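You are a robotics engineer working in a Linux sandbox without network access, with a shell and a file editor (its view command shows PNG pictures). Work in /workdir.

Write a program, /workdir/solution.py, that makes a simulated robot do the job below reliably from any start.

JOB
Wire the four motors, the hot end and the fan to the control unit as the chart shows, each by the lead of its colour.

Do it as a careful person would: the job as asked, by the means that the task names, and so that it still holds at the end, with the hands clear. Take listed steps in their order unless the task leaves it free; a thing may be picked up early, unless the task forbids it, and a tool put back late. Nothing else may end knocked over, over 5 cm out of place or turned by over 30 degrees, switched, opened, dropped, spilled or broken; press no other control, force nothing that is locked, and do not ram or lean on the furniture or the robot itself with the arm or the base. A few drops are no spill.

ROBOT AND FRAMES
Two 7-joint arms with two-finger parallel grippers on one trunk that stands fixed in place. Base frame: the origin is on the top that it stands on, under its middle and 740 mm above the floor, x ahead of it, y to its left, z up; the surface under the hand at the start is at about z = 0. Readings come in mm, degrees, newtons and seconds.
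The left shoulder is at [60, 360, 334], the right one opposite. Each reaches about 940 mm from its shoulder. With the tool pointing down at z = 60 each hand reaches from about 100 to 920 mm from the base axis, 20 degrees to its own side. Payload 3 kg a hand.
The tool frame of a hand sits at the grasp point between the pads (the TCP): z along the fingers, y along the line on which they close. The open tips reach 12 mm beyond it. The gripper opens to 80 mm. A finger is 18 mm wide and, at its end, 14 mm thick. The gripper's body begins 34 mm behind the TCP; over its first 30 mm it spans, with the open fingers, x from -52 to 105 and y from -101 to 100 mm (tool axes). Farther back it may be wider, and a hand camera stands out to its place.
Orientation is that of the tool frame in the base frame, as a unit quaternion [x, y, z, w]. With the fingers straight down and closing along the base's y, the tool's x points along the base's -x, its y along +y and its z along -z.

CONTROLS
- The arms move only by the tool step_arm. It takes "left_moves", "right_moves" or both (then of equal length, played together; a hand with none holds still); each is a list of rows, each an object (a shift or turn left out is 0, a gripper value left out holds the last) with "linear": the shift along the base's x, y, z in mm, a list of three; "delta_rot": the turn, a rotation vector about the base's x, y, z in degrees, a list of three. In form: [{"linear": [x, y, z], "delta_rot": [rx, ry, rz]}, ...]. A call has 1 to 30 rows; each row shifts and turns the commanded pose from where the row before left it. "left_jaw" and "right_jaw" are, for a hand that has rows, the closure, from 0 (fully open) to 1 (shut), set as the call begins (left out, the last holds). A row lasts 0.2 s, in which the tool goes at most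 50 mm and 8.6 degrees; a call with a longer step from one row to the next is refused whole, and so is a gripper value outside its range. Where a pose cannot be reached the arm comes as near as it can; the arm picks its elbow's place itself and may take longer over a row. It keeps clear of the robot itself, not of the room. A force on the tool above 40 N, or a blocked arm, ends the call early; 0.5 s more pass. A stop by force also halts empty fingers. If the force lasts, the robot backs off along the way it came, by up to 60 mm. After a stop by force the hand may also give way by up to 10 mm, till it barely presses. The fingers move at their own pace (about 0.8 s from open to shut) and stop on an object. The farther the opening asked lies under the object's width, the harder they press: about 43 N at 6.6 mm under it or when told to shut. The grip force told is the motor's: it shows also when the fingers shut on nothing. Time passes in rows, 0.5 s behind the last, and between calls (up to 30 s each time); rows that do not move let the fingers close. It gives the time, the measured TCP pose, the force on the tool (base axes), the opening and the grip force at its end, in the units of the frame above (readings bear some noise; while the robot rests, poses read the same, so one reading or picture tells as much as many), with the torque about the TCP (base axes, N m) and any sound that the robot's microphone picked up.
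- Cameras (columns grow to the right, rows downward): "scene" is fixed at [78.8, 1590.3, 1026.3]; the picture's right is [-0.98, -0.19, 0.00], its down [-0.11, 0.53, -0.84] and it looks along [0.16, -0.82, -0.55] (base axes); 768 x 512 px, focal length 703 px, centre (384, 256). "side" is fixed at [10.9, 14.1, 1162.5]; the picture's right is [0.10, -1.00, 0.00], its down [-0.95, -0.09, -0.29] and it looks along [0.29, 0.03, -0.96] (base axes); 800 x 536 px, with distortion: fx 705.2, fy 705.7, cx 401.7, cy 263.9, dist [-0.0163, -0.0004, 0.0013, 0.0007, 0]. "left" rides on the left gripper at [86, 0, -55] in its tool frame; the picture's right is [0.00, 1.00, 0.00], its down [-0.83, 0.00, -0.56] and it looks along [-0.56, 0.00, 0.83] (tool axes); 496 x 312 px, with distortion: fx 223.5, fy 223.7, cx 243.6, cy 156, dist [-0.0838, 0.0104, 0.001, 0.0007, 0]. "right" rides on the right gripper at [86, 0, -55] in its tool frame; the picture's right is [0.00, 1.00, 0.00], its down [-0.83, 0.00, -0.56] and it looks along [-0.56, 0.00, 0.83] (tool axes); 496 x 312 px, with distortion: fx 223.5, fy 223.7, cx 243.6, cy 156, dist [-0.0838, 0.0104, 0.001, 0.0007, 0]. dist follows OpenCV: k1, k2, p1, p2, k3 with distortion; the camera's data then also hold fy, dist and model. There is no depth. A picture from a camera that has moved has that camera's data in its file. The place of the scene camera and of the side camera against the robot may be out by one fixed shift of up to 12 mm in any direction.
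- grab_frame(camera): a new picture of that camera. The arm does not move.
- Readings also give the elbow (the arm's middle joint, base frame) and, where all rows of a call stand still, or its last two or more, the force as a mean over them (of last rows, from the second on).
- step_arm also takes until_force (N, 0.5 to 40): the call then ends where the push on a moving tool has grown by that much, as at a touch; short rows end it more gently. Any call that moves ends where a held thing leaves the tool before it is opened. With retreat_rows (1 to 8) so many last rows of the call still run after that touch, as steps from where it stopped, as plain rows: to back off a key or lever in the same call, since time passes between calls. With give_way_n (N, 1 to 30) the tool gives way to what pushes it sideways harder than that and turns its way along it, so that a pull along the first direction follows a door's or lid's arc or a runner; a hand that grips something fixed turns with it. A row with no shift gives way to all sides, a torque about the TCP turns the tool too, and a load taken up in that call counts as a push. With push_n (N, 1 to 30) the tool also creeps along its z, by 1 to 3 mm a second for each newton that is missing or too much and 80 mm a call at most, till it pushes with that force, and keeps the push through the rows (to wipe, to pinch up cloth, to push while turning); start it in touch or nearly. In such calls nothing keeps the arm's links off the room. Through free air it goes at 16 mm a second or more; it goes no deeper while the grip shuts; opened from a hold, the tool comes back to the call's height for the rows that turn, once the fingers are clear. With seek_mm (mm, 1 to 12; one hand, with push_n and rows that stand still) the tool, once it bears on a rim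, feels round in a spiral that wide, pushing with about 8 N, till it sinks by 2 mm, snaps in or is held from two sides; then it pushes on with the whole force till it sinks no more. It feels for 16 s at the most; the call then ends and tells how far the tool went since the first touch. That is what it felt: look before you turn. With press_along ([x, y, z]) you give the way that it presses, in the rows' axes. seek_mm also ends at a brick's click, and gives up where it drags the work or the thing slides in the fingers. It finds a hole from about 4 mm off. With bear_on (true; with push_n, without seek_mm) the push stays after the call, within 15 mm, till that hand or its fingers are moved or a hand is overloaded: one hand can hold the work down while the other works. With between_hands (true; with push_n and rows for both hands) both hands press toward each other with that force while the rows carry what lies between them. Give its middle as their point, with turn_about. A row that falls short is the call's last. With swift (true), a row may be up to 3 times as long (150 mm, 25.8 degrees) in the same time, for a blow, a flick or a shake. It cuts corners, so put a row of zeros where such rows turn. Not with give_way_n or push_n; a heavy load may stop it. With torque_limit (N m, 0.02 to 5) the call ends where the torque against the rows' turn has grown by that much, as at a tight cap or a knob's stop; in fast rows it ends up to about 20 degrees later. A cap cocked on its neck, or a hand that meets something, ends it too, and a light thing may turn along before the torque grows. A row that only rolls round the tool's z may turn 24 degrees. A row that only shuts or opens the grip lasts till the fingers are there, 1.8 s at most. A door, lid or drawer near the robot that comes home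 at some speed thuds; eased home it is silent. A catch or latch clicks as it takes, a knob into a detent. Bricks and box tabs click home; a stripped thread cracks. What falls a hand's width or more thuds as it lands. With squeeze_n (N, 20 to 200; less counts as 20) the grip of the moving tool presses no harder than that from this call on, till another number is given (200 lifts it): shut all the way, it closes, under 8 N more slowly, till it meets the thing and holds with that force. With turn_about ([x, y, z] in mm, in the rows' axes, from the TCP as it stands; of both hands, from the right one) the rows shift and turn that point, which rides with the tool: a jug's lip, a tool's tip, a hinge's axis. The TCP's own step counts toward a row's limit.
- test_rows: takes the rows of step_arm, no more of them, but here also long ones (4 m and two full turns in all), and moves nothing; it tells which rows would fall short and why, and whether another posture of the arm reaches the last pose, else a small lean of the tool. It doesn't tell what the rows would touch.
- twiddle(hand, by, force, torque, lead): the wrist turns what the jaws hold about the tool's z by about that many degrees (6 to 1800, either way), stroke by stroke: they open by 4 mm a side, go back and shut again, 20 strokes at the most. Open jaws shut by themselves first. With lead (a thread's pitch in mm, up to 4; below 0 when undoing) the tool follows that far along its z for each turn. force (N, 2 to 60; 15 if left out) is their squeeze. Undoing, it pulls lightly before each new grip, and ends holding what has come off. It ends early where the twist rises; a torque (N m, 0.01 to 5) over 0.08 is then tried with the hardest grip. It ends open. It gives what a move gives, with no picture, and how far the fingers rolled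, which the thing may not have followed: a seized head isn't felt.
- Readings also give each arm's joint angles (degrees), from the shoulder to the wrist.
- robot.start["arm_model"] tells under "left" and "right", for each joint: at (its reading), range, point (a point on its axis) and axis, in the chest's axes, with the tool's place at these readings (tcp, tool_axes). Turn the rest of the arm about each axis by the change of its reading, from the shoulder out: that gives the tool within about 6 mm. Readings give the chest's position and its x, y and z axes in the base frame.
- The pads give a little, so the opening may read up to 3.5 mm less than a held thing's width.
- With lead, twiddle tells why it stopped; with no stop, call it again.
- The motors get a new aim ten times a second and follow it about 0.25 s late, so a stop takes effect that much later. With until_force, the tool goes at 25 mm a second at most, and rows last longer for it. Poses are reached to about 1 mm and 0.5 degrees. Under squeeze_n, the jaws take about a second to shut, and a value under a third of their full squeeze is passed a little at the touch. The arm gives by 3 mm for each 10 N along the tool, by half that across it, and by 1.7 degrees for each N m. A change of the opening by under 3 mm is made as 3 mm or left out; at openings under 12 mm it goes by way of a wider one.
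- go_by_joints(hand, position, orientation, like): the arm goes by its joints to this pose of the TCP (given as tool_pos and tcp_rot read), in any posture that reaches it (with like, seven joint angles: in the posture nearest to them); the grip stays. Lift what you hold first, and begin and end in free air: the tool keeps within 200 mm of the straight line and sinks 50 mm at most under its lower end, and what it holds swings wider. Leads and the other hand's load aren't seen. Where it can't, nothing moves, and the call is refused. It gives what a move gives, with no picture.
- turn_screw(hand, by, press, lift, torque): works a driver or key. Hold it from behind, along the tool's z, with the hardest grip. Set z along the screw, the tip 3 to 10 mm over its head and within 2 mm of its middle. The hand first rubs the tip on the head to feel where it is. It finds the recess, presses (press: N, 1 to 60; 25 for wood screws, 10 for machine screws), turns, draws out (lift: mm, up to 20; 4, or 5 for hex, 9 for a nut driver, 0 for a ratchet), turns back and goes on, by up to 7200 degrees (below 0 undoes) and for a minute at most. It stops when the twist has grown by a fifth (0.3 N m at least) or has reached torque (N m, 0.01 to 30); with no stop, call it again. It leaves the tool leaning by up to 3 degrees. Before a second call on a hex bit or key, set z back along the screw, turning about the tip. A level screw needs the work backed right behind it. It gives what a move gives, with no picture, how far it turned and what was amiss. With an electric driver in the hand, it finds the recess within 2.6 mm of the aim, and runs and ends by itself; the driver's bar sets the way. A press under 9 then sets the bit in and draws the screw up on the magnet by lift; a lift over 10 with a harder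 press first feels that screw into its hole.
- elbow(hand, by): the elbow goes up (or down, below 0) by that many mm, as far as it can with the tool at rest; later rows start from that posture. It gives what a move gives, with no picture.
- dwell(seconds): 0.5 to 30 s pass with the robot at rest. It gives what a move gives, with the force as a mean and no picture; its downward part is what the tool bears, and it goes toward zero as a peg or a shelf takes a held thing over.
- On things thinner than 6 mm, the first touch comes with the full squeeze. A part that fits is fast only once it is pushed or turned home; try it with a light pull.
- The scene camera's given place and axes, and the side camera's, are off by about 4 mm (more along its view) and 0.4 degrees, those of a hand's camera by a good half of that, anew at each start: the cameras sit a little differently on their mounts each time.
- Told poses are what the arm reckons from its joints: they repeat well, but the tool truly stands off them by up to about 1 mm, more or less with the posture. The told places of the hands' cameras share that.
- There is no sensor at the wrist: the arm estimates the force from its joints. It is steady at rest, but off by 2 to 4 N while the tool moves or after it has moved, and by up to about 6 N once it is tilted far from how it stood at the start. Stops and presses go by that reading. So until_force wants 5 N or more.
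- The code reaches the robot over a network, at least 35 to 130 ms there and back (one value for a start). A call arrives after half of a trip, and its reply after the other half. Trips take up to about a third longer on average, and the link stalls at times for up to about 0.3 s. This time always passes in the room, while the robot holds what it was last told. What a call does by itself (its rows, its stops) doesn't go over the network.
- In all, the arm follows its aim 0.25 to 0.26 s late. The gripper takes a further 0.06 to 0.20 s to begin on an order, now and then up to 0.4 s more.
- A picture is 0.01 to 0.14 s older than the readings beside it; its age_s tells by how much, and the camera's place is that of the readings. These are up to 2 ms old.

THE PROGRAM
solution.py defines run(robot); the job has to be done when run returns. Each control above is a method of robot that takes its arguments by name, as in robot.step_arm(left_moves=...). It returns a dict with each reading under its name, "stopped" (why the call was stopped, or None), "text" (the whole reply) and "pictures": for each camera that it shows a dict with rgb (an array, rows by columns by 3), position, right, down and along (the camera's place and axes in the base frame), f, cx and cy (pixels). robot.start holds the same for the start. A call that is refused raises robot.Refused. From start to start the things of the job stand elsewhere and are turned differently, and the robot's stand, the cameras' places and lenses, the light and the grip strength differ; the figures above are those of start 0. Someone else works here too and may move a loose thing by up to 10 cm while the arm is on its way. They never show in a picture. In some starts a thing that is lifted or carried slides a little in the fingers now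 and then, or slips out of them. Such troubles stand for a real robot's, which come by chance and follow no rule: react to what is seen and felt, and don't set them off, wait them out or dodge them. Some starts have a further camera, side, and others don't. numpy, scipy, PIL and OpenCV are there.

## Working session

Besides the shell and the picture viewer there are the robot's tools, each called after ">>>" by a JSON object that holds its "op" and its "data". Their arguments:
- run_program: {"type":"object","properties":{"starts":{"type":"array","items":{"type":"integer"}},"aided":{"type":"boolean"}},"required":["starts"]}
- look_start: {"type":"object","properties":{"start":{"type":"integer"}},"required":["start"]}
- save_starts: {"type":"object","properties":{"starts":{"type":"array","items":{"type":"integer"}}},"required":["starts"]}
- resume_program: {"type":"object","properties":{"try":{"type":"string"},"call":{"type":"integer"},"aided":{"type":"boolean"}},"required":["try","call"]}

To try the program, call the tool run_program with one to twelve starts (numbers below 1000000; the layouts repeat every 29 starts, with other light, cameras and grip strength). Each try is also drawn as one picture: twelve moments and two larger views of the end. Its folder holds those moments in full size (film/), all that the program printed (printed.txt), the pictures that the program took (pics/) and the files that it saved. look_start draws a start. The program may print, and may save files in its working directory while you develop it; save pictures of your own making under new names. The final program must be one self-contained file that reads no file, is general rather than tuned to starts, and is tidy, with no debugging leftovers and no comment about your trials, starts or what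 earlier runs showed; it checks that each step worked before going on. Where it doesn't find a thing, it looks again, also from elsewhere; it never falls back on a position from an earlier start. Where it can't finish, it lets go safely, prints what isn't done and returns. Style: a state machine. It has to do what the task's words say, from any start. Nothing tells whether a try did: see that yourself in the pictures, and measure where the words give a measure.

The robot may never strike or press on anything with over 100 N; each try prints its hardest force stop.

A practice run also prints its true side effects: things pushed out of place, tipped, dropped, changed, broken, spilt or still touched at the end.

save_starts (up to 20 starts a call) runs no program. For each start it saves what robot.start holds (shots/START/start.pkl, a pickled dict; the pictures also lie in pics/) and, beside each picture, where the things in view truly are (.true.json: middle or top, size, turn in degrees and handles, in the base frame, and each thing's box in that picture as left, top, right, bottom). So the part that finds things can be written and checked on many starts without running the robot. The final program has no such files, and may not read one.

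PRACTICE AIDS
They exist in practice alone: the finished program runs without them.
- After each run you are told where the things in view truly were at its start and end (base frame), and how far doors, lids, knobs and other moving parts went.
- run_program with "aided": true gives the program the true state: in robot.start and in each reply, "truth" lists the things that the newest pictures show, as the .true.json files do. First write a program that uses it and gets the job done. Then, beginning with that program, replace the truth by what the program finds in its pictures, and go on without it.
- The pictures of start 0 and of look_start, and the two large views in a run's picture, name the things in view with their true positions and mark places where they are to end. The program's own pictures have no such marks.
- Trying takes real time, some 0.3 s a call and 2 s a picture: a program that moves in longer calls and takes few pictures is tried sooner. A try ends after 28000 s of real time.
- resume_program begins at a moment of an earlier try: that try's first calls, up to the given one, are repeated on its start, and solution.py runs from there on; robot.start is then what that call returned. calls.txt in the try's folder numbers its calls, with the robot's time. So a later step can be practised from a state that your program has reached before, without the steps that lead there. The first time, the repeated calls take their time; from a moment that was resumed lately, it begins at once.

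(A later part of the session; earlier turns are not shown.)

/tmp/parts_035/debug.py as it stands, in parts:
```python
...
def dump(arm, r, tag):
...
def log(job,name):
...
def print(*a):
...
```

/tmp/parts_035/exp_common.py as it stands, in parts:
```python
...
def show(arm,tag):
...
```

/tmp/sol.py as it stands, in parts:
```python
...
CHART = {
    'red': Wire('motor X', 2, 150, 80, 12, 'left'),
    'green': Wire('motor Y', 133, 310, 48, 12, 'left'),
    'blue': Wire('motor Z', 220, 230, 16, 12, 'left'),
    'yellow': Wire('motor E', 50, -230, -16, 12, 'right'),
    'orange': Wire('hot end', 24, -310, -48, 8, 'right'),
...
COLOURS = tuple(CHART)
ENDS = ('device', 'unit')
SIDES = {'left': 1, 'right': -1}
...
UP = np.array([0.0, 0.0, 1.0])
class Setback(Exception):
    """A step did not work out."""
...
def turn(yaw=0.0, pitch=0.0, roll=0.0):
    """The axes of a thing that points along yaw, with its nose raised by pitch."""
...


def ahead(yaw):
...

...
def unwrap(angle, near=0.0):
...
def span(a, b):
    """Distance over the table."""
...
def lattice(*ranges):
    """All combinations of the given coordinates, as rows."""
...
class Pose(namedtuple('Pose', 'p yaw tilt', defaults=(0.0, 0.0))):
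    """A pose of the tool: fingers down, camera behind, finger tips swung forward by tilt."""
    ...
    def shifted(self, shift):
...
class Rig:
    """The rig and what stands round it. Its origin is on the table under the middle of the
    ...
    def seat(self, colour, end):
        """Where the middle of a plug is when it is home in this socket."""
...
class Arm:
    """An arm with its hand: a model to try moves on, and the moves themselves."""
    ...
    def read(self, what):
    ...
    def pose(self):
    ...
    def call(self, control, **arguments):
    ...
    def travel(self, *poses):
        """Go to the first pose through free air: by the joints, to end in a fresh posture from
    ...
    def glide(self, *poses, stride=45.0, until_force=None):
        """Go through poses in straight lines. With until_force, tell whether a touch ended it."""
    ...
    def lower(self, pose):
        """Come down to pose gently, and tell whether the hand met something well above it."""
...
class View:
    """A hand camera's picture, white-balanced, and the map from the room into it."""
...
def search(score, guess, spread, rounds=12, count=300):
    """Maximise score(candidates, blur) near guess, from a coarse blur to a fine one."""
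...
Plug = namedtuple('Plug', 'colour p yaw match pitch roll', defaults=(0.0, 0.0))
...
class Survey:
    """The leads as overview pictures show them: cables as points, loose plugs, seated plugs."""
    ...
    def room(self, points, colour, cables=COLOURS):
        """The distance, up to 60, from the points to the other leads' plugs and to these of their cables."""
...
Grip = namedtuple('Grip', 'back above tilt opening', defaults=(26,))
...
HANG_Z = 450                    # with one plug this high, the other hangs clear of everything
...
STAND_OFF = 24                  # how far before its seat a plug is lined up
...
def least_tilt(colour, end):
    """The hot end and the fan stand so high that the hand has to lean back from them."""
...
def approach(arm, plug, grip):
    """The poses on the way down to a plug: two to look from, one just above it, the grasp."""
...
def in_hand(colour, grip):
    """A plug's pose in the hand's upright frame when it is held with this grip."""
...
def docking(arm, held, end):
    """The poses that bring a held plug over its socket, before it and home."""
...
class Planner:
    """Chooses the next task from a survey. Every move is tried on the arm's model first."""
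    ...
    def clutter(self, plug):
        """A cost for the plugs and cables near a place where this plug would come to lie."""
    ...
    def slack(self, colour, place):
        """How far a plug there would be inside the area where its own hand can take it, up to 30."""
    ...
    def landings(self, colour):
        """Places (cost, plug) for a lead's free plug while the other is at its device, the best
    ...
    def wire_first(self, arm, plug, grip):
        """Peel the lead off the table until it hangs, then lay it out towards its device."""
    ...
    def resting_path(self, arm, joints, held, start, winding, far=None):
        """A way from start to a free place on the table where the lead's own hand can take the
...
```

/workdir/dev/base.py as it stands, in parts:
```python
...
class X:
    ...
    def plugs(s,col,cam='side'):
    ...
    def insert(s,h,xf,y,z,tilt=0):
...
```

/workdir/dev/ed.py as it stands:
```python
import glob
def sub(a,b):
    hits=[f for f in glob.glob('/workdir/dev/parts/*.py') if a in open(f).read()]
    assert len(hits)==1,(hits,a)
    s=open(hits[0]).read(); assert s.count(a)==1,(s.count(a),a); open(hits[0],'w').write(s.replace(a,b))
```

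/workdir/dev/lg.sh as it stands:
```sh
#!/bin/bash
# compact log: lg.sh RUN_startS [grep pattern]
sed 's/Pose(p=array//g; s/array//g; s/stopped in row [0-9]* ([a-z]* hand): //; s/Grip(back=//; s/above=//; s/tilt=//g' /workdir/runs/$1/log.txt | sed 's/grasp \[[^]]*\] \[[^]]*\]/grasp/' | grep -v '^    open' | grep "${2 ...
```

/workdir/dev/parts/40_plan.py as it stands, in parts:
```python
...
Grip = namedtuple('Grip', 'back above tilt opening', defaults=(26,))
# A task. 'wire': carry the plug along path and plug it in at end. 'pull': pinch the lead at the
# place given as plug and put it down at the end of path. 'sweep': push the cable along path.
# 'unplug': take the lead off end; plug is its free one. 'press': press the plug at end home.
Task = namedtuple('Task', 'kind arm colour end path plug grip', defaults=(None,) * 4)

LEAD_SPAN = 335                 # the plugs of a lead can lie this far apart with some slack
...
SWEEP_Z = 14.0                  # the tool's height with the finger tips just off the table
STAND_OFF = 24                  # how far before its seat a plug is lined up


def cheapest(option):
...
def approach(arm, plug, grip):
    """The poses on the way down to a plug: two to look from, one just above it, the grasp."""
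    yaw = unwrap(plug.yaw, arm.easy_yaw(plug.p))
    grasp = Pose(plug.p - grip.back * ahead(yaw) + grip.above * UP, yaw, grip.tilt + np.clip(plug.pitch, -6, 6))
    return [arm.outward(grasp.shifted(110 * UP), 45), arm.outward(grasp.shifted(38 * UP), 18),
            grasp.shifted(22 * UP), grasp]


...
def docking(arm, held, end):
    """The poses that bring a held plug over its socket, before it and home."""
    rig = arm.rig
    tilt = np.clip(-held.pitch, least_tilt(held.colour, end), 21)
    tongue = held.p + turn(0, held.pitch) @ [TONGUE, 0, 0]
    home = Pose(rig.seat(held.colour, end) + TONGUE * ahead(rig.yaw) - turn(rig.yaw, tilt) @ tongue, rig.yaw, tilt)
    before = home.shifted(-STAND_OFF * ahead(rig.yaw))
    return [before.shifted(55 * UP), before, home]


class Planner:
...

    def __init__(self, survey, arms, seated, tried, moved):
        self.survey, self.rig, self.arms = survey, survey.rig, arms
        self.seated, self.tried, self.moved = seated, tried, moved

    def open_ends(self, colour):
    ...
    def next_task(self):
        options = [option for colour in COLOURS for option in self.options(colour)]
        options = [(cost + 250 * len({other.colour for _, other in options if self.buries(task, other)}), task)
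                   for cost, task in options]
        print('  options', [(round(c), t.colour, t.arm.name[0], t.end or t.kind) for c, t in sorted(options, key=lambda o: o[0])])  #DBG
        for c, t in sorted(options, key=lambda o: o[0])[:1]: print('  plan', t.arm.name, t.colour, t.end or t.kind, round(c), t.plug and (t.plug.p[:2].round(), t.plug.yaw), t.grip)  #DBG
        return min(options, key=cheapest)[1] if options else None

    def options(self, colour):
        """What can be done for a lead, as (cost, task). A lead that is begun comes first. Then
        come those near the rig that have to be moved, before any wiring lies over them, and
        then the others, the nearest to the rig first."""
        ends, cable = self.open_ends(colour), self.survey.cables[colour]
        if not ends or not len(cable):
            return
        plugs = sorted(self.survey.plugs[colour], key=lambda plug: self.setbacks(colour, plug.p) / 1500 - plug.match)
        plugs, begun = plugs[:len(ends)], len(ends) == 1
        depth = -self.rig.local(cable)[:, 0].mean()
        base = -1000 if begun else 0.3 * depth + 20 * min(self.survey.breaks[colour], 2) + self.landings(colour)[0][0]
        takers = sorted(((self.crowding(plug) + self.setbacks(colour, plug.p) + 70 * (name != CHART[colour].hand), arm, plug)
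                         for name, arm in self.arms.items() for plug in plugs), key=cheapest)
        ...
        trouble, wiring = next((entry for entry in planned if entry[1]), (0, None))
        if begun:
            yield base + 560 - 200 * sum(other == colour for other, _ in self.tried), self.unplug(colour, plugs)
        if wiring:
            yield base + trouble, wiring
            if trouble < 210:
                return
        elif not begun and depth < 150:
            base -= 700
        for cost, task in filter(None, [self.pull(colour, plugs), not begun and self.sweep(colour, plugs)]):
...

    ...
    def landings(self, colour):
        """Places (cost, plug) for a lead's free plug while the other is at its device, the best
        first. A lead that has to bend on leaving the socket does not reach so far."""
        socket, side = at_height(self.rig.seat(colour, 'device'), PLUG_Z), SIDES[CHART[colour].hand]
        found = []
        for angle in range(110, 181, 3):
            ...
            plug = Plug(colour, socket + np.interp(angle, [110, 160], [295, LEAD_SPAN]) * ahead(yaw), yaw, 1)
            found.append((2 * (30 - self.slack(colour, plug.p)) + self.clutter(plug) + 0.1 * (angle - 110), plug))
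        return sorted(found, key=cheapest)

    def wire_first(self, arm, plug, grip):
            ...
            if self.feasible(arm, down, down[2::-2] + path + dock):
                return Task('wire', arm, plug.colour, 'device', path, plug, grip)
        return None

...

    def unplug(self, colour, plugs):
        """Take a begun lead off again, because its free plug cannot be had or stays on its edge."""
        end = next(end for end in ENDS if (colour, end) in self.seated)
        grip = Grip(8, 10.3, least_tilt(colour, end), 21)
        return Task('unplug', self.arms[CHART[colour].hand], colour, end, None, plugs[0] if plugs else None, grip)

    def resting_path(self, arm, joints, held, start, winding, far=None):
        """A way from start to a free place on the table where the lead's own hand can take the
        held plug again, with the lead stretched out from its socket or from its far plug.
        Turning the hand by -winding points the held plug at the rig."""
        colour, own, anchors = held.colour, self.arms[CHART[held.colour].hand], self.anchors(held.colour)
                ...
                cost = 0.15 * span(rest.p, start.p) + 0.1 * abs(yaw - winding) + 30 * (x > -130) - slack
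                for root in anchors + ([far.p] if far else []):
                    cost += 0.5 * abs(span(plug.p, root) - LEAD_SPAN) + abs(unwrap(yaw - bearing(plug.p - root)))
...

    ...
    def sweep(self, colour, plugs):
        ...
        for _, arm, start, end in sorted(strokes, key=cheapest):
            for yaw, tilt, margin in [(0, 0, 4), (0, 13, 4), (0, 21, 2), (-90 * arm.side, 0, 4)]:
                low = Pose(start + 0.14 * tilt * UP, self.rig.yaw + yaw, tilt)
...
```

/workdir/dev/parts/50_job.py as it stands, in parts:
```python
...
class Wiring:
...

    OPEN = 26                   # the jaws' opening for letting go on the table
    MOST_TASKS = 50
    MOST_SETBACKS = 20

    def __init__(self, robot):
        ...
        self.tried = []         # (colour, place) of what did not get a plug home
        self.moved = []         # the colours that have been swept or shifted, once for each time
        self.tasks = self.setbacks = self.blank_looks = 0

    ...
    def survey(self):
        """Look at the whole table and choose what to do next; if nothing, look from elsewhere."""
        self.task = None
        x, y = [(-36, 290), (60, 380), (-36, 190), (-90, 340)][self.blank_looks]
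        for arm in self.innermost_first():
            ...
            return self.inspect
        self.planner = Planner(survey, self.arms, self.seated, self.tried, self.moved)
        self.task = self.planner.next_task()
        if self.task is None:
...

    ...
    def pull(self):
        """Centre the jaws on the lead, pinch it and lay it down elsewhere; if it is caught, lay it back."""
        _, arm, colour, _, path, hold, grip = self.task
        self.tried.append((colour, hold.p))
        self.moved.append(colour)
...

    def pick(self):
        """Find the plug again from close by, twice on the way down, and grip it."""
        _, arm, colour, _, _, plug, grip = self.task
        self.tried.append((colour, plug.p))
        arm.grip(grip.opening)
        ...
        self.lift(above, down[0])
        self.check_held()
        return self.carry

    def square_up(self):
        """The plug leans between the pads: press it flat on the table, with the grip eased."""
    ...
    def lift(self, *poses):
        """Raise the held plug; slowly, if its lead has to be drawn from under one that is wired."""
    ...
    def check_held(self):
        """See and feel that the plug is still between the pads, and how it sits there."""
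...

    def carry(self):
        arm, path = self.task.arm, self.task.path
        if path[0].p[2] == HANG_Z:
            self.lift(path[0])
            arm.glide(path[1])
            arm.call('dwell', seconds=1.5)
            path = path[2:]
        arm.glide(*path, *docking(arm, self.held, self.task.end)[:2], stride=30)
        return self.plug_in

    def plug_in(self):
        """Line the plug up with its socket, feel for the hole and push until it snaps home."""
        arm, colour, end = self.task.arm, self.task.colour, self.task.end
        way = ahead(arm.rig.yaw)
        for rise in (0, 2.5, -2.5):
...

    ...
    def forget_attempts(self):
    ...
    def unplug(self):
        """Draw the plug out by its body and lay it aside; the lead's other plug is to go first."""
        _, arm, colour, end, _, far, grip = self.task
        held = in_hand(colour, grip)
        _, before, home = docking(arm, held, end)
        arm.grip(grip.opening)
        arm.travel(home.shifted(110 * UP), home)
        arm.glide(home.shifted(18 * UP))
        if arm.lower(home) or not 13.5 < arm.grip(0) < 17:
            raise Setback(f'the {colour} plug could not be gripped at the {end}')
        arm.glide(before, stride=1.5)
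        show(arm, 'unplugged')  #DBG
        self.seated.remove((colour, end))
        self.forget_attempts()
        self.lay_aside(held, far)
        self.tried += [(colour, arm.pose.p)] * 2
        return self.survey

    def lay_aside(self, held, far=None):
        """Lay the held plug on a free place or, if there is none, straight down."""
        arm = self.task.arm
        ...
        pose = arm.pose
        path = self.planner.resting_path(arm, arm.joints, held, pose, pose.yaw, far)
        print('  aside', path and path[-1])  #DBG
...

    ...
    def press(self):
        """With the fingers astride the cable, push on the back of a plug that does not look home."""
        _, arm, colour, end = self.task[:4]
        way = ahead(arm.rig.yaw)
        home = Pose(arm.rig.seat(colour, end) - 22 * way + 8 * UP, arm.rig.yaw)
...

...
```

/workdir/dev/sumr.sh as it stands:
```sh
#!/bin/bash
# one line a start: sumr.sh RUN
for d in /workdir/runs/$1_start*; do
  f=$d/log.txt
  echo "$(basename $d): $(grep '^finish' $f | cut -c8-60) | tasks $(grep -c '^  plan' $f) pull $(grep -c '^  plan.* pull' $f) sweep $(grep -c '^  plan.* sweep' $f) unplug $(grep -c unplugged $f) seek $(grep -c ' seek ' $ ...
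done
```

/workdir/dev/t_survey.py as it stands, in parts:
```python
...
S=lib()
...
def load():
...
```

```bash
cd /workdir; python dev/svs.py "041:339:4,5,6,9,10,11" 1.6 2>&1 | tail -3
```

```text
(no output)
```

View /workdir/view/a.png

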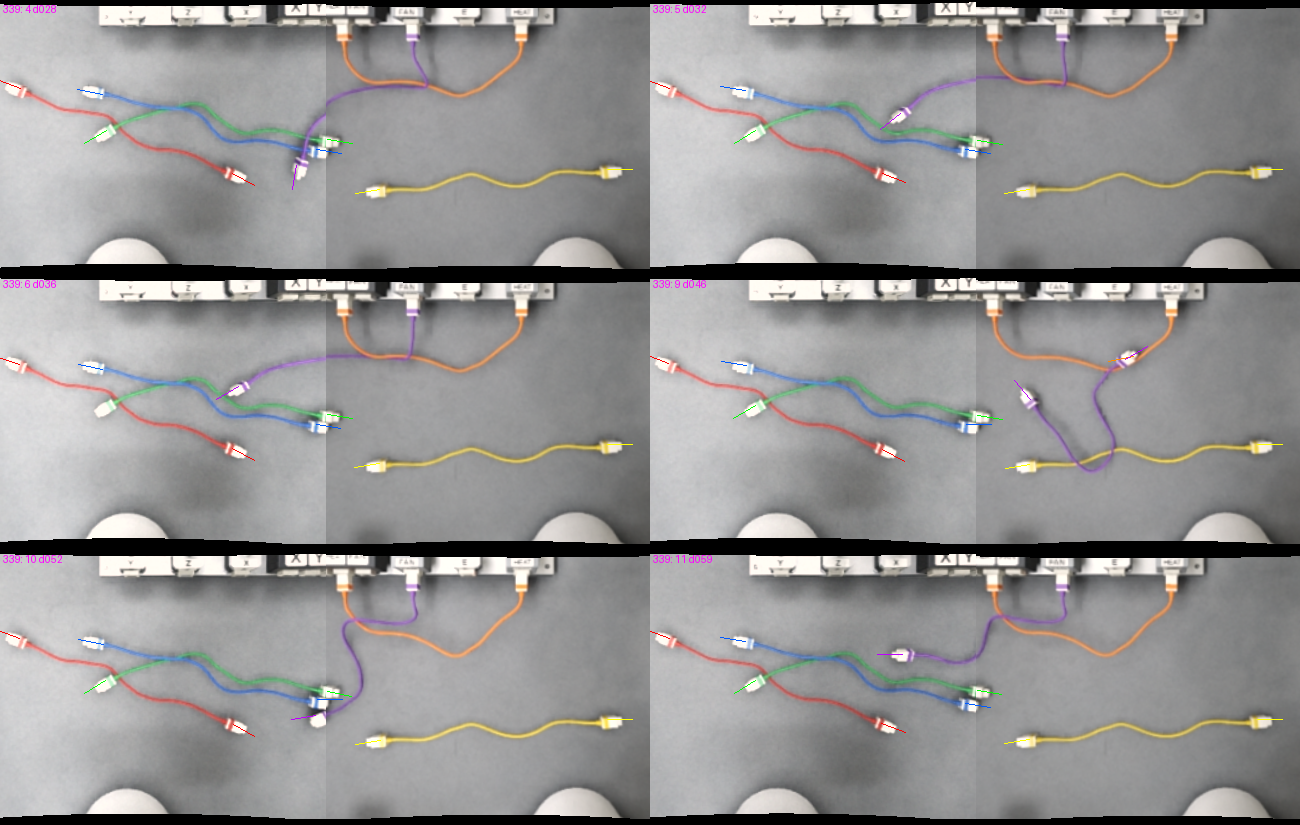

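```bash
cd /workdir; cat dev/t_curv.py; cat dev/data.py; sed -n 1,40p dev/t_survey.py; for r in $(ls runs | cut -c1-3 | sort -u); do n=$(ls -d runs/${r}_* | wc -l); [ $n -gt 2 ] && echo -n "$r:$n "; done
```

```text
# first wirings: the cable's own turning near the chosen plug, against how the other plug came to lie
import sys,re; sys.path.insert(0,'dev')
from t_survey import *
import glob
for run in sorted(glob.glob('runs/02[034]_start*')+glob.glob('runs/041_start*')):
    try: L=open(run+'/log.txt').read().split('\n')
    except FileNotFoundError: continue
    seen=set(); d=None
    for i,l in enumerate(L):
        m=re.match(r'survey t \S+ real \d+ d (\d+)',l)
        if m: d=int(m.group(1))
        m=re.match(r'  plan (\w+) (\w+) device \S+ \(array\(\[\s*(\S+),\s*(\S+)\]\), (\S+)\)',l)
        if not m or m.group(2) in seen: continue
        col=m.group(2); seen.add(col)
        rest=L[i+1:]; j=next((k for k,x in enumerate(rest) if x.startswith('  plan') and f'{col} unit' in x),None)
        if j is None: continue
        plan2=rest[j]; w=next((re.search(r' w (\S+)',x).group(1) for x in rest[j:j+8] if x.strip().startswith('grasp')),'-')
        pl=next((x for x in rest[j:j+5] if x.startswith('  plug')),'')
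        try: A=[pickle.load(open(f'{run}/d{k:03d}_survey.pkl','rb')) for k in (d,d+1)]
        except FileNotFoundError: continue
        vs=[S.View(a['pic'],Rotation.from_quat(a['state'][a['hand']+'_tcp_rot']).as_matrix()@a['mount']) for a in A]
        sv=S.Survey(vs,S.Rig(*A[1]['rig']),set())
        p=np.array([float(m.group(3)),float(m.group(4)),5.5]); yaw=float(m.group(5))
        side=S.SIDES[S.CHART[col].hand]
        st=dict(sv.stations(col,p,range(40,330,30)))
        prof=[round(side*S.unwrap(st[k].yaw-yaw)) if k in st else None for k in range(40,330,30)]
        m2=re.search(r'\]\), (\S+)\)',plan2)
        print(run[5:].ljust(13),col.ljust(6),'w',w.ljust(4),'land',str(round(-side*S.unwrap(float(m2.group(1)),-side*120))).rjust(3),re.sub(r'.*\] \[(.*)\].*',r'\1',pl).split()[1:],prof)
import pickle,glob,sys,re,numpy as np,importlib.util
from scipy.spatial.transform import Rotation
sys.path.insert(0,'/workdir/dev')
from sheet import *
np.set_printoptions(precision=2,suppress=True,linewidth=200)
def lib():
    src=''.join(open(f).read() for f in sorted(glob.glob('/workdir/dev/parts/[0-9]*.py')))
    open('/tmp/sol.py','w').write(src)
    spec=importlib.util.spec_from_file_location('sol','/tmp/sol.py'); m=importlib.util.module_from_spec(spec); sys.modules['sol']=m; spec.loader.exec_module(m); return m
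def data(run,tag='*',start='*'):
    for f in sorted(glob.glob(f'/workdir/runs/{run}_start{start}/d*_{tag}.pkl'),key=lambda f:(int(re.search(r'start(\d+)',f).group(1)),f)):
        d=pickle.load(open(f,'rb')); d['file']=f; d['start']=int(re.search(r'start(\d+)',f).group(1)); h=d['hand']; st=d['state']
        d['p']=np.array(st[h+'_tool_pos']); d['R']=Rotation.from_quat(st[h+'_tcp_rot']).as_matrix(); d['w']=st[h+'_width']
        yield d
def things(d):
    t=d['truth']; return t['things'] if isinstance(t,dict) else t
_M={}
def mounts(S,run='011'):
    import collections,os
    R=collections.defaultdict(list)
    for d in data(run):
        if d['tag'] in('first','survey'): R[d['start'],d['hand']].append((S.View(d['pic']),d['p'],d['R']))
    for k,v in R.items(): _M[k]=S.fit_mount(v)
    return _M
def view(S,d): return S.View(d['pic'],d['R']@(d['mount'] if 'mount' in d else _M[d['start'],d['hand']]))
def cam(d):
    c=dict(d['pic']); c['position']=np.array(c['position'])+d['R']@_M[d['start'],d['hand']]; return c
import sys,time; sys.path.insert(0,'dev')
from data import *; import cv2, collections
S=lib()
RGB={'red':(255,0,0),'green':(0,255,0),'blue':(0,90,255),'yellow':(255,255,0),'orange':(255,140,0),'purple':(190,0,255)}
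def picture(sv,res=2):
    vs=sv.views; y0=sv.rig.origin[1]
    xs=np.arange(560,80,-res); ys=np.arange(y0+620,y0-620,-res)
    P=S.lattice(xs,ys,[3]).reshape(len(xs),len(ys),3)
    a=[np.where(v.shows(P)[...,None],v.sample(v.rgb,P),0) for v in vs]
    im=np.clip(np.where((P[...,1]>y0)[...,None],a[0],a[1]),0,255).astype(np.uint8).copy()
    px=lambda p:(int((ys[0]-p[1])/res),int((xs[0]-p[0])/res))
    return im,px
def load():
    import os
    if os.path.exists('/tmp/sv.pkl'): return pickle.load(open('/tmp/sv.pkl','rb'))
    mounts(S); V=collections.defaultdict(list); R=collections.defaultdict(list)
    for d in data('011','survey'): V[d['start']].append(view(S,d))
    for d in data('011','rig'): R[d['start']].append(view(S,d))
    out={}
    for s in V:
        rig=max((S.spot_unit(v) for v in [view(S,d) for d in data('011','first',s)]),key=lambda f:f[0])[1]
        out[s]=(V[s],S.fit_rig(R[s],rig)[1])
    pickle.dump(out,open('/tmp/sv.pkl','wb')); return out
if __name__=='__main__':
    ims=[];L=[]
    for s,(vs,rig) in load().items():
        t=time.time(); sv=S.Survey(vs,rig,set()); print(s,rig.origin,round(time.time()-t,1),sv.breaks,[len(p) for p in sv.plugs.values()],[sv.shows_seated(c,e) for c in S.COLOURS for e in S.ENDS].count(True))
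        im,px=picture(sv,1.6)
        for c in S.COLOURS:
            for p in sv.plugs[c]: cv2.line(im,px(p.p),px(p.p+40*S.ahead(p.yaw)),RGB[c],1)
        ims.append(Image.fromarray(im)); L.append(str(s))
    sheet(ims,'view/a.png',cols=2,labels=L)
011:12 020:3 023:4 024:4 041:10 
```

```bash
cd /workdir; cat > dev/t_land.py <<'E'
# first wirings: planned against actual landing
import sys,re; sys.path.insert(0,'dev')
from t_survey import *
import glob
st=pickle.load(open('shots/0/start.pkl','rb'))
class R: start=st
arms={n:S.Arm(R,n) for n in S.SIDES}
rows=[]
for run in sorted(sum((glob.glob(f'runs/{r}_start*') for r in sys.argv[1].split()),[])):
    try: L=open(run+'/log.txt').read().split('\n')
    except FileNotFoundError: continue
    d=None; seen=set()
    for i,l in enumerate(L):
        m=re.match(r'survey t \S+ real \d+ d (\d+)',l)
        if m: d=int(m.group(1))
        m=re.match(r'  plan (\w+) (\w+) device \S+ \(array\(\[\s*(\S+),\s*(\S+)\]\), (\S+)\)',l)
        if not m or m.group(2) in seen: continue
        col=m.group(2); rest=L[i+1:]
        j=next((k for k,x in enumerate(rest) if x.startswith('  plan')),None)
        if j is None or f'{col} unit' not in rest[j]: continue
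        seen.add(col)
        m2=re.search(r'\(\[\s*(\S+),\s*(\S+)\]\), (\S+)\)',rest[j])
        w=next((re.search(r' w (\S+)',x).group(1) for x in rest[j:j+8] if x.strip().startswith('grasp')),'-')
        A=[pickle.load(open(f'{run}/d{k:03d}_survey.pkl','rb')) for k in (d,d+1)]
        vs=[S.View(a['pic'],Rotation.from_quat(a['state'][a['hand']+'_tcp_rot']).as_matrix()@a['mount']) for a in A]
        rig=S.Rig(*A[1]['rig']); sv=S.Survey(vs,rig,set())
        P=S.Planner(sv,arms,set(),[],[]); c,land=P.landings(col)[0]
        side=S.SIDES[S.CHART[col].hand]; p=np.array([float(m2.group(1)),float(m2.group(2)),5.5]); yaw=float(m2.group(3))
        off=(p-land.p)@S.turn(land.yaw); seat=rig.seat(col,'device')
        rows.append((round(-side*(land.yaw-rig.yaw)),round(c),run[5:],col,round(off[0]),round(-side*off[1]),round(-side*S.unwrap(yaw,-side*120)),w,round(p[0]-seat[0]),round(-side*(p[1]-seat[1]))))
pickle.dump(rows,open('/tmp/land.pkl','wb'))
a=np.array([[r[0],r[1],r[4],r[5],r[6],r[8],r[9]] for r in rows])
for ang in sorted(set(a[:,0])):
    k=a[a[:,0]==ang]; print(ang,len(k),'cost',k[:,1].min(),k[:,1].max(),'off',k[:,2:4].mean(0).round(),k[:,2:4].std(0).round(),'yaw',k[:,4].min(),k[:,4].max(),'at',k[:,5:].mean(0).round())
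for r in rows:
    if r[1]>45 or r[7]=='-' or not 14<float(r[7])<16.3: print(r)
E
python dev/t_land.py "020 023 024 041"
```

```text
113 1 cost 42 42 off [-8. 25.] [0. 0.] yaw 70 70 at [-136.  257.]
116 23 cost 1 45 off [-3. 25.] [15. 17.] yaw 70 120 at [-153.  256.]
119 20 cost 1 45 off [-2. 24.] [14. 16.] yaw 70 110 at [-167.  251.]
122 11 cost 1 40 off [-6. 20.] [10. 19.] yaw 70 90 at [-175.  242.]
125 21 cost 2 50 off [ 1. 22.] [13. 26.] yaw 80 140 at [-195.  240.]
128 17 cost 2 38 off [ 1. 14.] [10. 22.] yaw 80 120 at [-202.  236.]
131 6 cost 2 2 off [ 8. 12.] [14. 16.] yaw 90 140 at [-219.  233.]
134 4 cost 2 2 off [-2. 17.] [12. 14.] yaw 40 100 at [-229.  213.]
137 7 cost 3 30 off [3. 4.] [17. 13.] yaw 90 170 at [-236.  215.]
(134, 2, '020_start0', 'purple', -21, 27, 40, '-', -223, 192)
(125, 50, '024_start23', 'purple', 7, 24, 90, '15.1', -200, 244)
(125, 2, '024_start23', 'yellow', -25, 18, 140, '10.3', -177, 221)
(116, 30, '041_start121', 'green', 36, 16, 120, '10.2', -160, 296)
(137, 3, '041_start339', 'purple', -31, -1, 170, '10.4', -209, 196)
```

```bash
cd /workdir; grep -h '^Setback' runs/02[034]_start*/log.txt runs/041_start*/log.txt | sed -E 's/(red|green|blue|yellow|orange|purple)/C/; s/[0-9]+\.[0-9]/N/' | cut -c1-130 | sort | uniq -c; for r in 020 023 024 041; do dev/sumr.sh $r; done | cut -c1-170; dev/lg.sh 041_start339 | grep -B7 askew | cut -c1-130
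```

```text
      1 Setback: the C lead is caught, or has slipped
     15 Setback: the C lead is no longer where it lay
      1 Setback: the C plug did not go into the device
      5 Setback: the C plug does not show clearly
      2 Setback: the C plug has slipped in the fingers
      7 Setback: the C plug sits askew in the fingers
      2 Setback: the hand does not fit at the C plug
      1 Setback: the jaws missed the C lead
     17 Setback: the jaws stopped at N mm, not at the width of a C plug that lies flat
      2 Setback: the jaws stopped at N mm, not at the width of the C plug
      2 Setback: the right arm did not arrive: out of reach
020_start0: t 742.4 real 899 d 128 seated 12 | tasks 21 pull 0 sweep 2 unplug 0 seek 6 press 0 sq 0 fallback 0 setbacks 5 | All six leads are wired.
020_start27: t 549.5 real 629 d 100 seated 12 | tasks 15 pull 0 sweep 1 unplug 0 seek 2 press 0 sq 0 fallback 0 setbacks 0 | All six leads are wired.
020_start9: t 597.0 real 661 d 104 seated 12 | tasks 16 pull 0 sweep 2 unplug 0 seek 2 press 0 sq 0 fallback 1 setbacks 1 | All six leads are wired.
023_start121: t 483.6 real 514 d 84 seated 10 | tasks 12 pull 0 sweep 2 unplug 0 seek 3 press 0 sq 0 fallback 0 setbacks 0 | Not done: purple lead at the fan, purple lead
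023_start31: t 630.5 real 742 d 92 seated 10 | tasks 13 pull 0 sweep 1 unplug 0 seek 2 press 0 sq 0 fallback 0 setbacks 4 | Not done: red lead at the motor X, red lead at
023_start61: t 790.2 real 932 d 112 seated 12 | tasks 20 pull 0 sweep 6 unplug 0 seek 0 press 1 sq 0 fallback 0 setbacks 1 | All six leads are wired.
023_start91: t 564.8 real 626 d 93 seated 12 | tasks 13 pull 0 sweep 0 unplug 0 seek 1 press 0 sq 0 fallback 1 setbacks 0 | All six leads are wired.
024_start10: t 758.9 real 971 d 116 seated 12 | tasks 21 pull 4 sweep 2 unplug 0 seek 1 press 0 sq 0 fallback 0 setbacks 0 | All six leads are wired.
024_start121: t 684.1 real 807 d 114 seated 9 | tasks 26 pull 16 sweep 1 unplug 0 seek 0 press 1 sq 0 fallback 0 setbacks 15 | Not done: green lead at the control unit, p
024_start23: t 802.2 real 1132 d 117 seated 11 | tasks 19 pull 3 sweep 0 unplug 0 seek 2 press 3 sq 0 fallback 0 setbacks 1 | Not done: yellow lead at the control unit
024_start31: t 588.1 real 750 d 96 seated 12 | tasks 15 pull 2 sweep 1 unplug 0 seek 1 press 0 sq 0 fallback 0 setbacks 0 | All six leads are wired.
041_start121: t 645.5 real 811 d 102 seated 12 | tasks 16 pull 2 sweep 0 unplug 0 seek 1 press 0 sq 1 fallback 0 setbacks 2 | All six leads are wired.
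041_start152: t 655.2 real 797 d 99 seated 12 | tasks 15 pull 2 sweep 0 unplug 0 seek 1 press 0 sq 0 fallback 0 setbacks 1 | All six leads are wired.
041_start182: t 545.1 real 648 d 91 seated 12 | tasks 13 pull 1 sweep 0 unplug 0 seek 1 press 0 sq 0 fallback 0 setbacks 0 | All six leads are wired.
041_start214: t 574.5 real 720 d 91 seated 12 | tasks 13 pull 1 sweep 0 unplug 0 seek 3 press 0 sq 0 fallback 0 setbacks 0 | All six leads are wired.
041_start244: t 685.9 real 874 d 96 seated 12 | tasks 15 pull 2 sweep 1 unplug 0 seek 2 press 0 sq 0 fallback 0 setbacks 0 | All six leads are wired.
041_start277: t 844.6 real 1045 d 114 seated 12 | tasks 19 pull 5 sweep 1 unplug 0 seek 1 press 1 sq 0 fallback 0 setbacks 1 | All six leads are wired.
041_start307: t 632.6 real 785 d 95 seated 12 | tasks 14 pull 1 sweep 0 unplug 0 seek 3 press 0 sq 0 fallback 0 setbacks 1 | All six leads are wired.
041_start339: t 1109.3 real 1534 d 142 seated 2 | tasks 33 pull 3 sweep 3 unplug 3 seek 3 press 0 sq 6 fallback 0 setbacks 20 | Not done: red lead at the motor X, red lea
041_start35: t 685.8 real 865 d 100 seated 12 | tasks 15 pull 2 sweep 1 unplug 0 seek 2 press 2 sq 0 fallback 0 setbacks 0 | All six leads are wired.
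041_start370: t 748.6 real 916 d 110 seated 12 | tasks 17 pull 2 sweep 0 unplug 0 seek 1 press 0 sq 1 fallback 0 setbacks 3 | All six leads are wired.
  plug [246.2  56.3  11.1] [100.  15.   5.] 0.42
    grasp [246.8  55.2  24.1] 100.2 6.0 F [1.3, -1.2, 4.3] w 15.2  
  held [ -0.9   0.6 -14.3] [-0.6  0.6 -1.2] [-1.8  8.8] 0.58 15.2 [0.3, -0.6, -1.0]
  held [ -1.1   0.1 -14.4] [-0.2 -0.5 -0.2] [-2.5  8.9] 0.7 15.2 [0.5, -0.9, -0.5]
    push [-3.7  0.6 -1.1] [452.1 -40.2  47.6] 0.2 -1.0 F [-24.5, -2.1, 4.2] w 14.8  
    seek [-2.7  0.5 -0.4] [1.1, -0.2, 0.4] [453.1 -40.3  48.3] 0.3 0.6 F [2.4, 0.0, -1.4] w 14.8 it sank and bears a 
  held [ -1.9  -0.2 -15.1] [-0.8 -0.2 -0.7] [0.  8.3] 0.69 14.8 [0.7, -1.0, -0.4]
Setback: the purple plug sits askew in the fingers
--
survey t 847.5 real 1058 d 110 seated 2
  options [(68, 'purple', 'r', 'device'), (71, 'red', 'l', 'device'), (370, 'yellow', 'r', 'device'), (372, 'blue', 'l', 'device')
  plan right purple device 68 (([210., 108.]), -180.0) 9, 10.3, 9, opening=26)
  plug [210.1 109.9   9.5] [-168.   11.   13.] 0.45
    grasp [218.4 111.6  20.5] 192.0 14.8 F [-0.8, -0.2, 0.3] w 15.2  
  held [  5.5  -0.3 -12.8] [ 0.1 -0.3 -0. ] [-1.7  0. ] 0.6 15.2 [-0.8, -0.4, -1.7]
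  held [  5.5  -0.3 -12.7] [-0.  -0.   0.1] [-0.5  3.1] 0.62 14.8 [-0.8, -0.8, 0.7]
Setback: the purple plug sits askew in the fingers
```

```bash
cd /workdir; rm -rf /tmp/parts_052; cp -r dev/parts /tmp/parts_052; cat > /tmp/e.py <<'E'
import sys; sys.path.insert(0,'/workdir/dev')
from ed import sub
sub('''# A task. 'wire': carry the plug along path and plug it in at end. 'pull': pinch the lead at the
# place given as plug and put it down at the end of path. 'sweep': push the cable along path.
# 'unplug': take the lead off end; plug is its free one. 'press': press the plug at end home.
Task = namedtuple('Task', 'kind arm colour end path plug grip', defaults=(None,) * 4)
''','''# A task, of one of these kinds:
#   'wire'    carry the plug along path and plug it in at end; a lead that is not yet begun is
#             laid out on the way, with its other plug at landing
#   'unplug'  the same with a plug that has to be drawn out of a socket first
#   'pull'    pinch the lead at the place given as plug and put it down at the end of path
#   'sweep'   push the cable along path
#   'press'   press the plug at end home
Task = namedtuple('Task', 'kind arm colour end path plug grip landing', defaults=(None,) * 5)
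''')
sub('''    grasp = Pose(plug.p - grip.back * ahead(yaw) + grip.above * UP, yaw, grip.tilt + np.clip(plug.pitch, -6, 6))
''','''    tilt = min(grip.tilt + np.clip(plug.pitch, -6, 12), MOST_TILT)
    grasp = Pose(plug.p - grip.back * ahead(yaw) + grip.above * UP, yaw, tilt)
''')
sub("least_tilt(held.colour, end), 21)","least_tilt(held.colour, end), MOST_TILT)")
sub("(0, 21, 2)","(0, MOST_TILT, 2)")
sub('''STAND_OFF = 24                  # how far before its seat a plug is lined up
''','''STAND_OFF = 24                  # how far before its seat a plug is lined up
MOST_TILT = 21                  # tilted farther, the hand's camera would come near the table
''')
sub('''    def __init__(self, survey, arms, seated, tried, moved):
        self.survey, self.rig, self.arms = survey, survey.rig, arms
        self.seated, self.tried, self.moved = seated, tried, moved
''','''    def __init__(self, survey, arms, seated, tried, moved, landed):
        self.survey, self.rig, self.arms = survey, survey.rig, arms
        self.seated, self.tried, self.moved, self.landed = seated, tried, moved, landed
''')
sub('''        """What can be done for a lead, as (cost, task). A lead that is begun comes first. Then
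        come those near the rig that have to be moved, before any wiring lies over them, and
        then the others, the nearest to the rig first."""
''','''        """What can be done for a lead, as (cost, task). A lead that is begun comes first, unless
        it has been laid out in vain again and again. Then come those near the rig that have to be
        moved, before any wiring lies over them, and then the others, the nearest to the rig first."""
''')
sub('''        base = -1000 if begun else 0.3 * depth + 20 * min(self.survey.breaks[colour], 2) + self.landings(colour)[0][0]
''','''        if begun:
            base = -1000 + 800 * max(len(self.landed[colour]) - 2, 0)
            relaying = self.unplug(colour)
            if relaying:
                yield base + 560 - 300 * sum(other == colour for other, _ in self.tried), relaying
        else:
            base = 0.3 * depth + 20 * min(self.survey.breaks[colour], 2) + self.landings(colour)[0][0]
''')
sub('''        if begun:
            yield base + 560 - 200 * sum(other == colour for other, _ in self.tried), self.unplug(colour, plugs)
''','')
sub('''        first. A lead that has to bend on leaving the socket does not reach so far."""
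''','''        first. A lead that has to bend on leaving the socket does not reach so far. The plug only
        tips over flat if the cable behind it comes down clear of other plugs."""
''')
sub('''            found.append((2 * (30 - self.slack(colour, plug.p)) + self.clutter(plug) + 0.1 * (angle - 110), plug))
''','''            trail = plug.p + lattice(np.arange(-120, 1, 15), [0, -side * 22], [0]) @ turn(yaw).T
            cost = (2 * (30 - self.slack(colour, plug.p)) + 0.1 * (angle - 110) + self.clutter(plug)
                    + 3 * max(30 - self.survey.room(trail, colour, cables=()), 0)
                    + sum(max(70 - span(plug.p, earlier), 0) for earlier in self.landed[colour]))
            found.append((cost, plug))
''')
sub("return Task('wire', arm, plug.colour, 'device', path, plug, grip)","return Task('wire', arm, plug.colour, 'device', path, plug, grip, landing.p)")
sub('''    def unplug(self, colour, plugs):
        """Take a begun lead off again, because its free plug cannot be had or stays on its edge."""
        end = next(end for end in ENDS if (colour, end) in self.seated)
        grip = Grip(8, 10.3, least_tilt(colour, end), 21)
        return Task('unplug', self.arms[CHART[colour].hand], colour, end, None, plugs[0] if plugs else None, grip)
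''','''    def unplug(self, colour):
        """Begin a lead afresh, because its free plug cannot be had or stays on its edge."""
        arm = self.arms[CHART[colour].hand]
        end = next(end for end in ENDS if (colour, end) in self.seated)
        plug = Plug(colour, arm.rig.seat(colour, end), arm.rig.yaw, 1)
        task = self.wire_first(arm, plug, Grip(8, 10.3, least_tilt(colour, 'device'), 21))
        return task and task._replace(kind='unplug')
''')
sub("for root in anchors + ([far.p] if far else []):","for root in anchors or far:")
sub("def resting_path(self, arm, joints, held, start, winding, far=None):","def resting_path(self, arm, joints, held, start, winding, far=()):")
sub("with the lead stretched out from its socket or from its far plug.\n        Turning the hand by -winding points the held plug at the rig.",
    "with the lead stretched out from its socket or from the place in far.\n        Turning the hand by -winding points the held plug at the rig.")
# job
sub("MOST_TASKS = 50\n    MOST_SETBACKS = 20","MOST_TASKS = 70\n    MOST_SETBACKS = 40")
sub('''        self.moved = []         # the colours that have been swept or shifted, once for each time
''','''        self.moved = []         # the colours that have been swept or pulled, once for each time
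        self.landed = {colour: [] for colour in COLOURS}    # where a lead has been laid out to
        self.far = []           # where the other plug of the lead in hand has been laid, if it has
''')
sub('''        self.task = None
        x, y = [''','''        self.task, self.far = None, []
        x, y = [''')
sub("self.seated, self.tried, self.moved)\n        self.task =","self.seated, self.tried, self.moved, self.landed)\n        self.task =")
sub("        _, arm, colour, _, path, hold, grip = self.task\n","        arm, colour = self.task.arm, self.task.colour\n        path, hold, grip = self.task.path, self.task.plug, self.task.grip\n")
sub("        _, arm, colour, _, _, plug, grip = self.task\n","        arm, colour, plug, grip = self.task.arm, self.task.colour, self.task.plug, self.task.grip\n")
sub("        _, arm, colour, end = self.task[:4]\n","        arm, colour, end = self.task.arm, self.task.colour, self.task.end\n")
sub('''    def carry(self):
        arm, path = self.task.arm, self.task.path
        if path[0].p[2] == HANG_Z:
            self.lift(path[0])
            arm.glide(path[1])
            arm.call('dwell', seconds=1.5)
            path = path[2:]
        arm.glide(*path, *docking(arm, self.held, self.task.end)[:2], stride=30)
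        return self.plug_in
''','''    def hang(self):
        """Lift the lead off the table and let it hang still over the place for its other plug."""
        arm, (top, over, *rest) = self.task.arm, self.task.path
        self.lift(top)
        arm.glide(over)
        arm.call('dwell', seconds=1.5)
        self.landed[self.task.colour].append(self.task.landing)
        self.task, self.far = self.task._replace(path=rest), [self.task.landing]
        return self.carry

    def carry(self):
        arm = self.task.arm
        arm.glide(*self.task.path, *docking(arm, self.held, self.task.end)[:2], stride=30)
        return self.plug_in
''')
sub('''        self.check_held()
        return self.carry

    def square_up''','''        self.check_held()
        return self.carry if self.task.landing is None else self.hang

    def square_up''')
sub('''        """Draw the plug out by its body and lay it aside; the lead's other plug is to go first."""
        _, arm, colour, end, _, far, grip = self.task
        held = in_hand(colour, grip)
        _, before, home = docking(arm, held, end)
        arm.grip(grip.opening)
        arm.travel(home.shifted(110 * UP), home)
        arm.glide(home.shifted(18 * UP))
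        if arm.lower(home) or not 13.5 < arm.grip(0) < 17:
            raise Setback(f'the {colour} plug could not be gripped at the {end}')
        arm.glide(before, stride=1.5)
        show(arm, 'unplugged')  #DBG
        self.seated.remove((colour, end))
        self.forget_attempts()
        self.lay_aside(held, far)
        self.tried += [(colour, arm.pose.p)] * 2
        return self.survey

    def lay_aside(self, held, far=None):
''','''        """Draw the plug out of its socket by its body."""
        arm, colour, grip = self.task.arm, self.task.colour, self.task.grip
        self.forget_attempts()
        high, _, above, grasp = approach(arm, self.task.plug, grip)
        arm.grip(grip.opening)
        arm.travel(high, above, grasp)
        arm.glide(above)
        if arm.lower(grasp) or not 13.5 < arm.grip(0) < 17:
            raise Setback(f'the {colour} plug could not be gripped in its socket')
        arm.glide(grasp.shifted(-STAND_OFF * ahead(grasp.yaw)), stride=1.5)
        show(arm, 'unplugged')  #DBG
        self.seated.difference_update((colour, end) for end in ENDS)
        self.held = in_hand(colour, grip)
        self.lift(high.shifted(-STAND_OFF * ahead(grasp.yaw)))
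        self.check_held()
        return self.hang

    def lay_aside(self, held):
''')
sub("pose, pose.yaw, far)","pose, pose.yaw, self.far)")
sub("print('  plan', t.arm.name, t.colour, t.end or t.kind, round(c), t.plug and (t.plug.p[:2].round(), t.plug.yaw), t.grip)","print('  plan', t.arm.name, t.colour, t.end if t.kind == 'wire' else t.kind, round(c), t.plug and (t.plug.p[:2].round(), t.plug.yaw), t.grip, t.landing)")
sub("t.arm.name[0], t.end or t.kind)","t.arm.name[0], t.end if t.kind == 'wire' else t.kind)")
E
python /tmp/e.py; grep -n "self.tried = \|self.moved = " dev/parts/50_job.py; python dev/mkresume.py 041 339 "{('orange','device'),('orange','unit'),('purple','device')}" "job.landed['purple']=[np.array([208.,118,5.5])]"; dev/build.sh dev/exp_resume.py
```

```text
17:        self.tried = []         # (colour, place) of what did not get a plug home
18:        self.moved = []         # the colours that have been swept or pulled, once for each time
309:        self.tried = [attempt for attempt in self.tried if attempt[0] != self.task.colour]
310:        self.moved = [colour for colour in self.moved if colour != self.task.colour]
1485 solution.py
```

>>> {"op": "resume_program", "data": {"try": "041_start339", "call": 111, "aided": true}}

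```text
start 339: the program ran to its end; ended at 1118 s after 485 calls; force stops 0; side effects: none; picture: runs/053_start339/film.png
truly, at the start (base frame, mm): red lead middle [302.0, 361.0, 3.0]; red plug middle [234.0, 191.0, 6.0], turned 158.0 degrees; red plug middle [369.0, 531.0, 6.0], turned -22.0 degrees; green lead middle [371.0, 225.0, 3.0]; green plug middle [396.0, 46.0, 6.0], turned -177.0 degrees; green plug middle [302.0, 391.0, 6.0], turned 31.0 degrees; blue lead middle [351.0, 237.0, 4.0]; blue plug middle [316.0, 59.0, 6.0], turned 171.0 degrees; blue plug middle [365.0, 418.0, 6.0], turned 5.0 degrees; yellow lead middle [223.0, -228.0, 3.0]; yellow plug middle [239.0, -410.0, 6.0], turned -175.0 degrees; yellow plug middle [208.0, -46.0, 6.0], turned 5.0 degrees; orange lead middle [289.0, -220.0, 3.0]; orange plug middle [279.0, -403.0, 6.0], turned 177.0 degrees; orange plug middle [299.0, -37.0, 6.0], turned -3.0 degrees; purple lead middle [440.0, -210.0, 3.0]
truly, at the end (base frame, mm): red lead middle [308.0, 61.0, 14.0]; red plug middle [453.0, 120.0, 37.0], turned -90.0 degrees; red plug middle [155.0, 84.0, 7.0], turned 64.0 degrees; green lead middle [386.0, 221.0, 30.0]; green plug middle [454.0, 350.0, 36.0], turned -90.0 degrees; green plug middle [454.0, 88.0, 36.0], turned -91.0 degrees; blue lead middle [377.0, 165.0, 25.0]; blue plug middle [454.0, 56.0, 36.0], turned 89.0 degrees; blue plug middle [454.0, 270.0, 36.0], turned 91.0 degrees; yellow lead middle [373.0, -84.0, 18.0]; yellow plug middle [454.0, 24.0, 36.0], turned -90.0 degrees; yellow plug middle [454.0, -190.0, 36.0], turned -90.0 degrees; orange lead middle [387.0, -137.0, 21.0]; orange plug middle [454.0, -9.0, 36.0], turned -88.0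 degrees; orange plug middle [454.0, -270.0, 36.0], turned -91.0 degrees; purple lead middle [367.0, 6.0, 13.0]
has model True
Setback: the jaws stopped at 10.4 mm, not at the width of a purple plug that lies flat
Setback: the jaws stopped at 10.4 mm, not at the width of a purple plug that lies flat
Setback: the jaws stopped at 10.4 mm, not at the width of a purple plug that lies flat
Setback: the jaws stopped at 10.4 mm, not at the width of a purple plug that lies flat
Setback: the jaws stopped at 10.4 mm, not at the width of a purple plug that lies flat
Setback: the jaws stopped at 10.4 mm, not at the width of a purple plug that lies flat
Setback: the fingers came down on something at the blue plug
Setback: the fingers came down on something at the blue plug
Setback: the fingers came down on something at the purple plug
Setback: the jaws stopped at 10.4 mm, not at the width of a purple plug that lies flat
Setback: the right arm did not arrive: out of reach
finish t 1112.6 real 1212 d 112 seated 11
Not done: purple lead at the control unit
```

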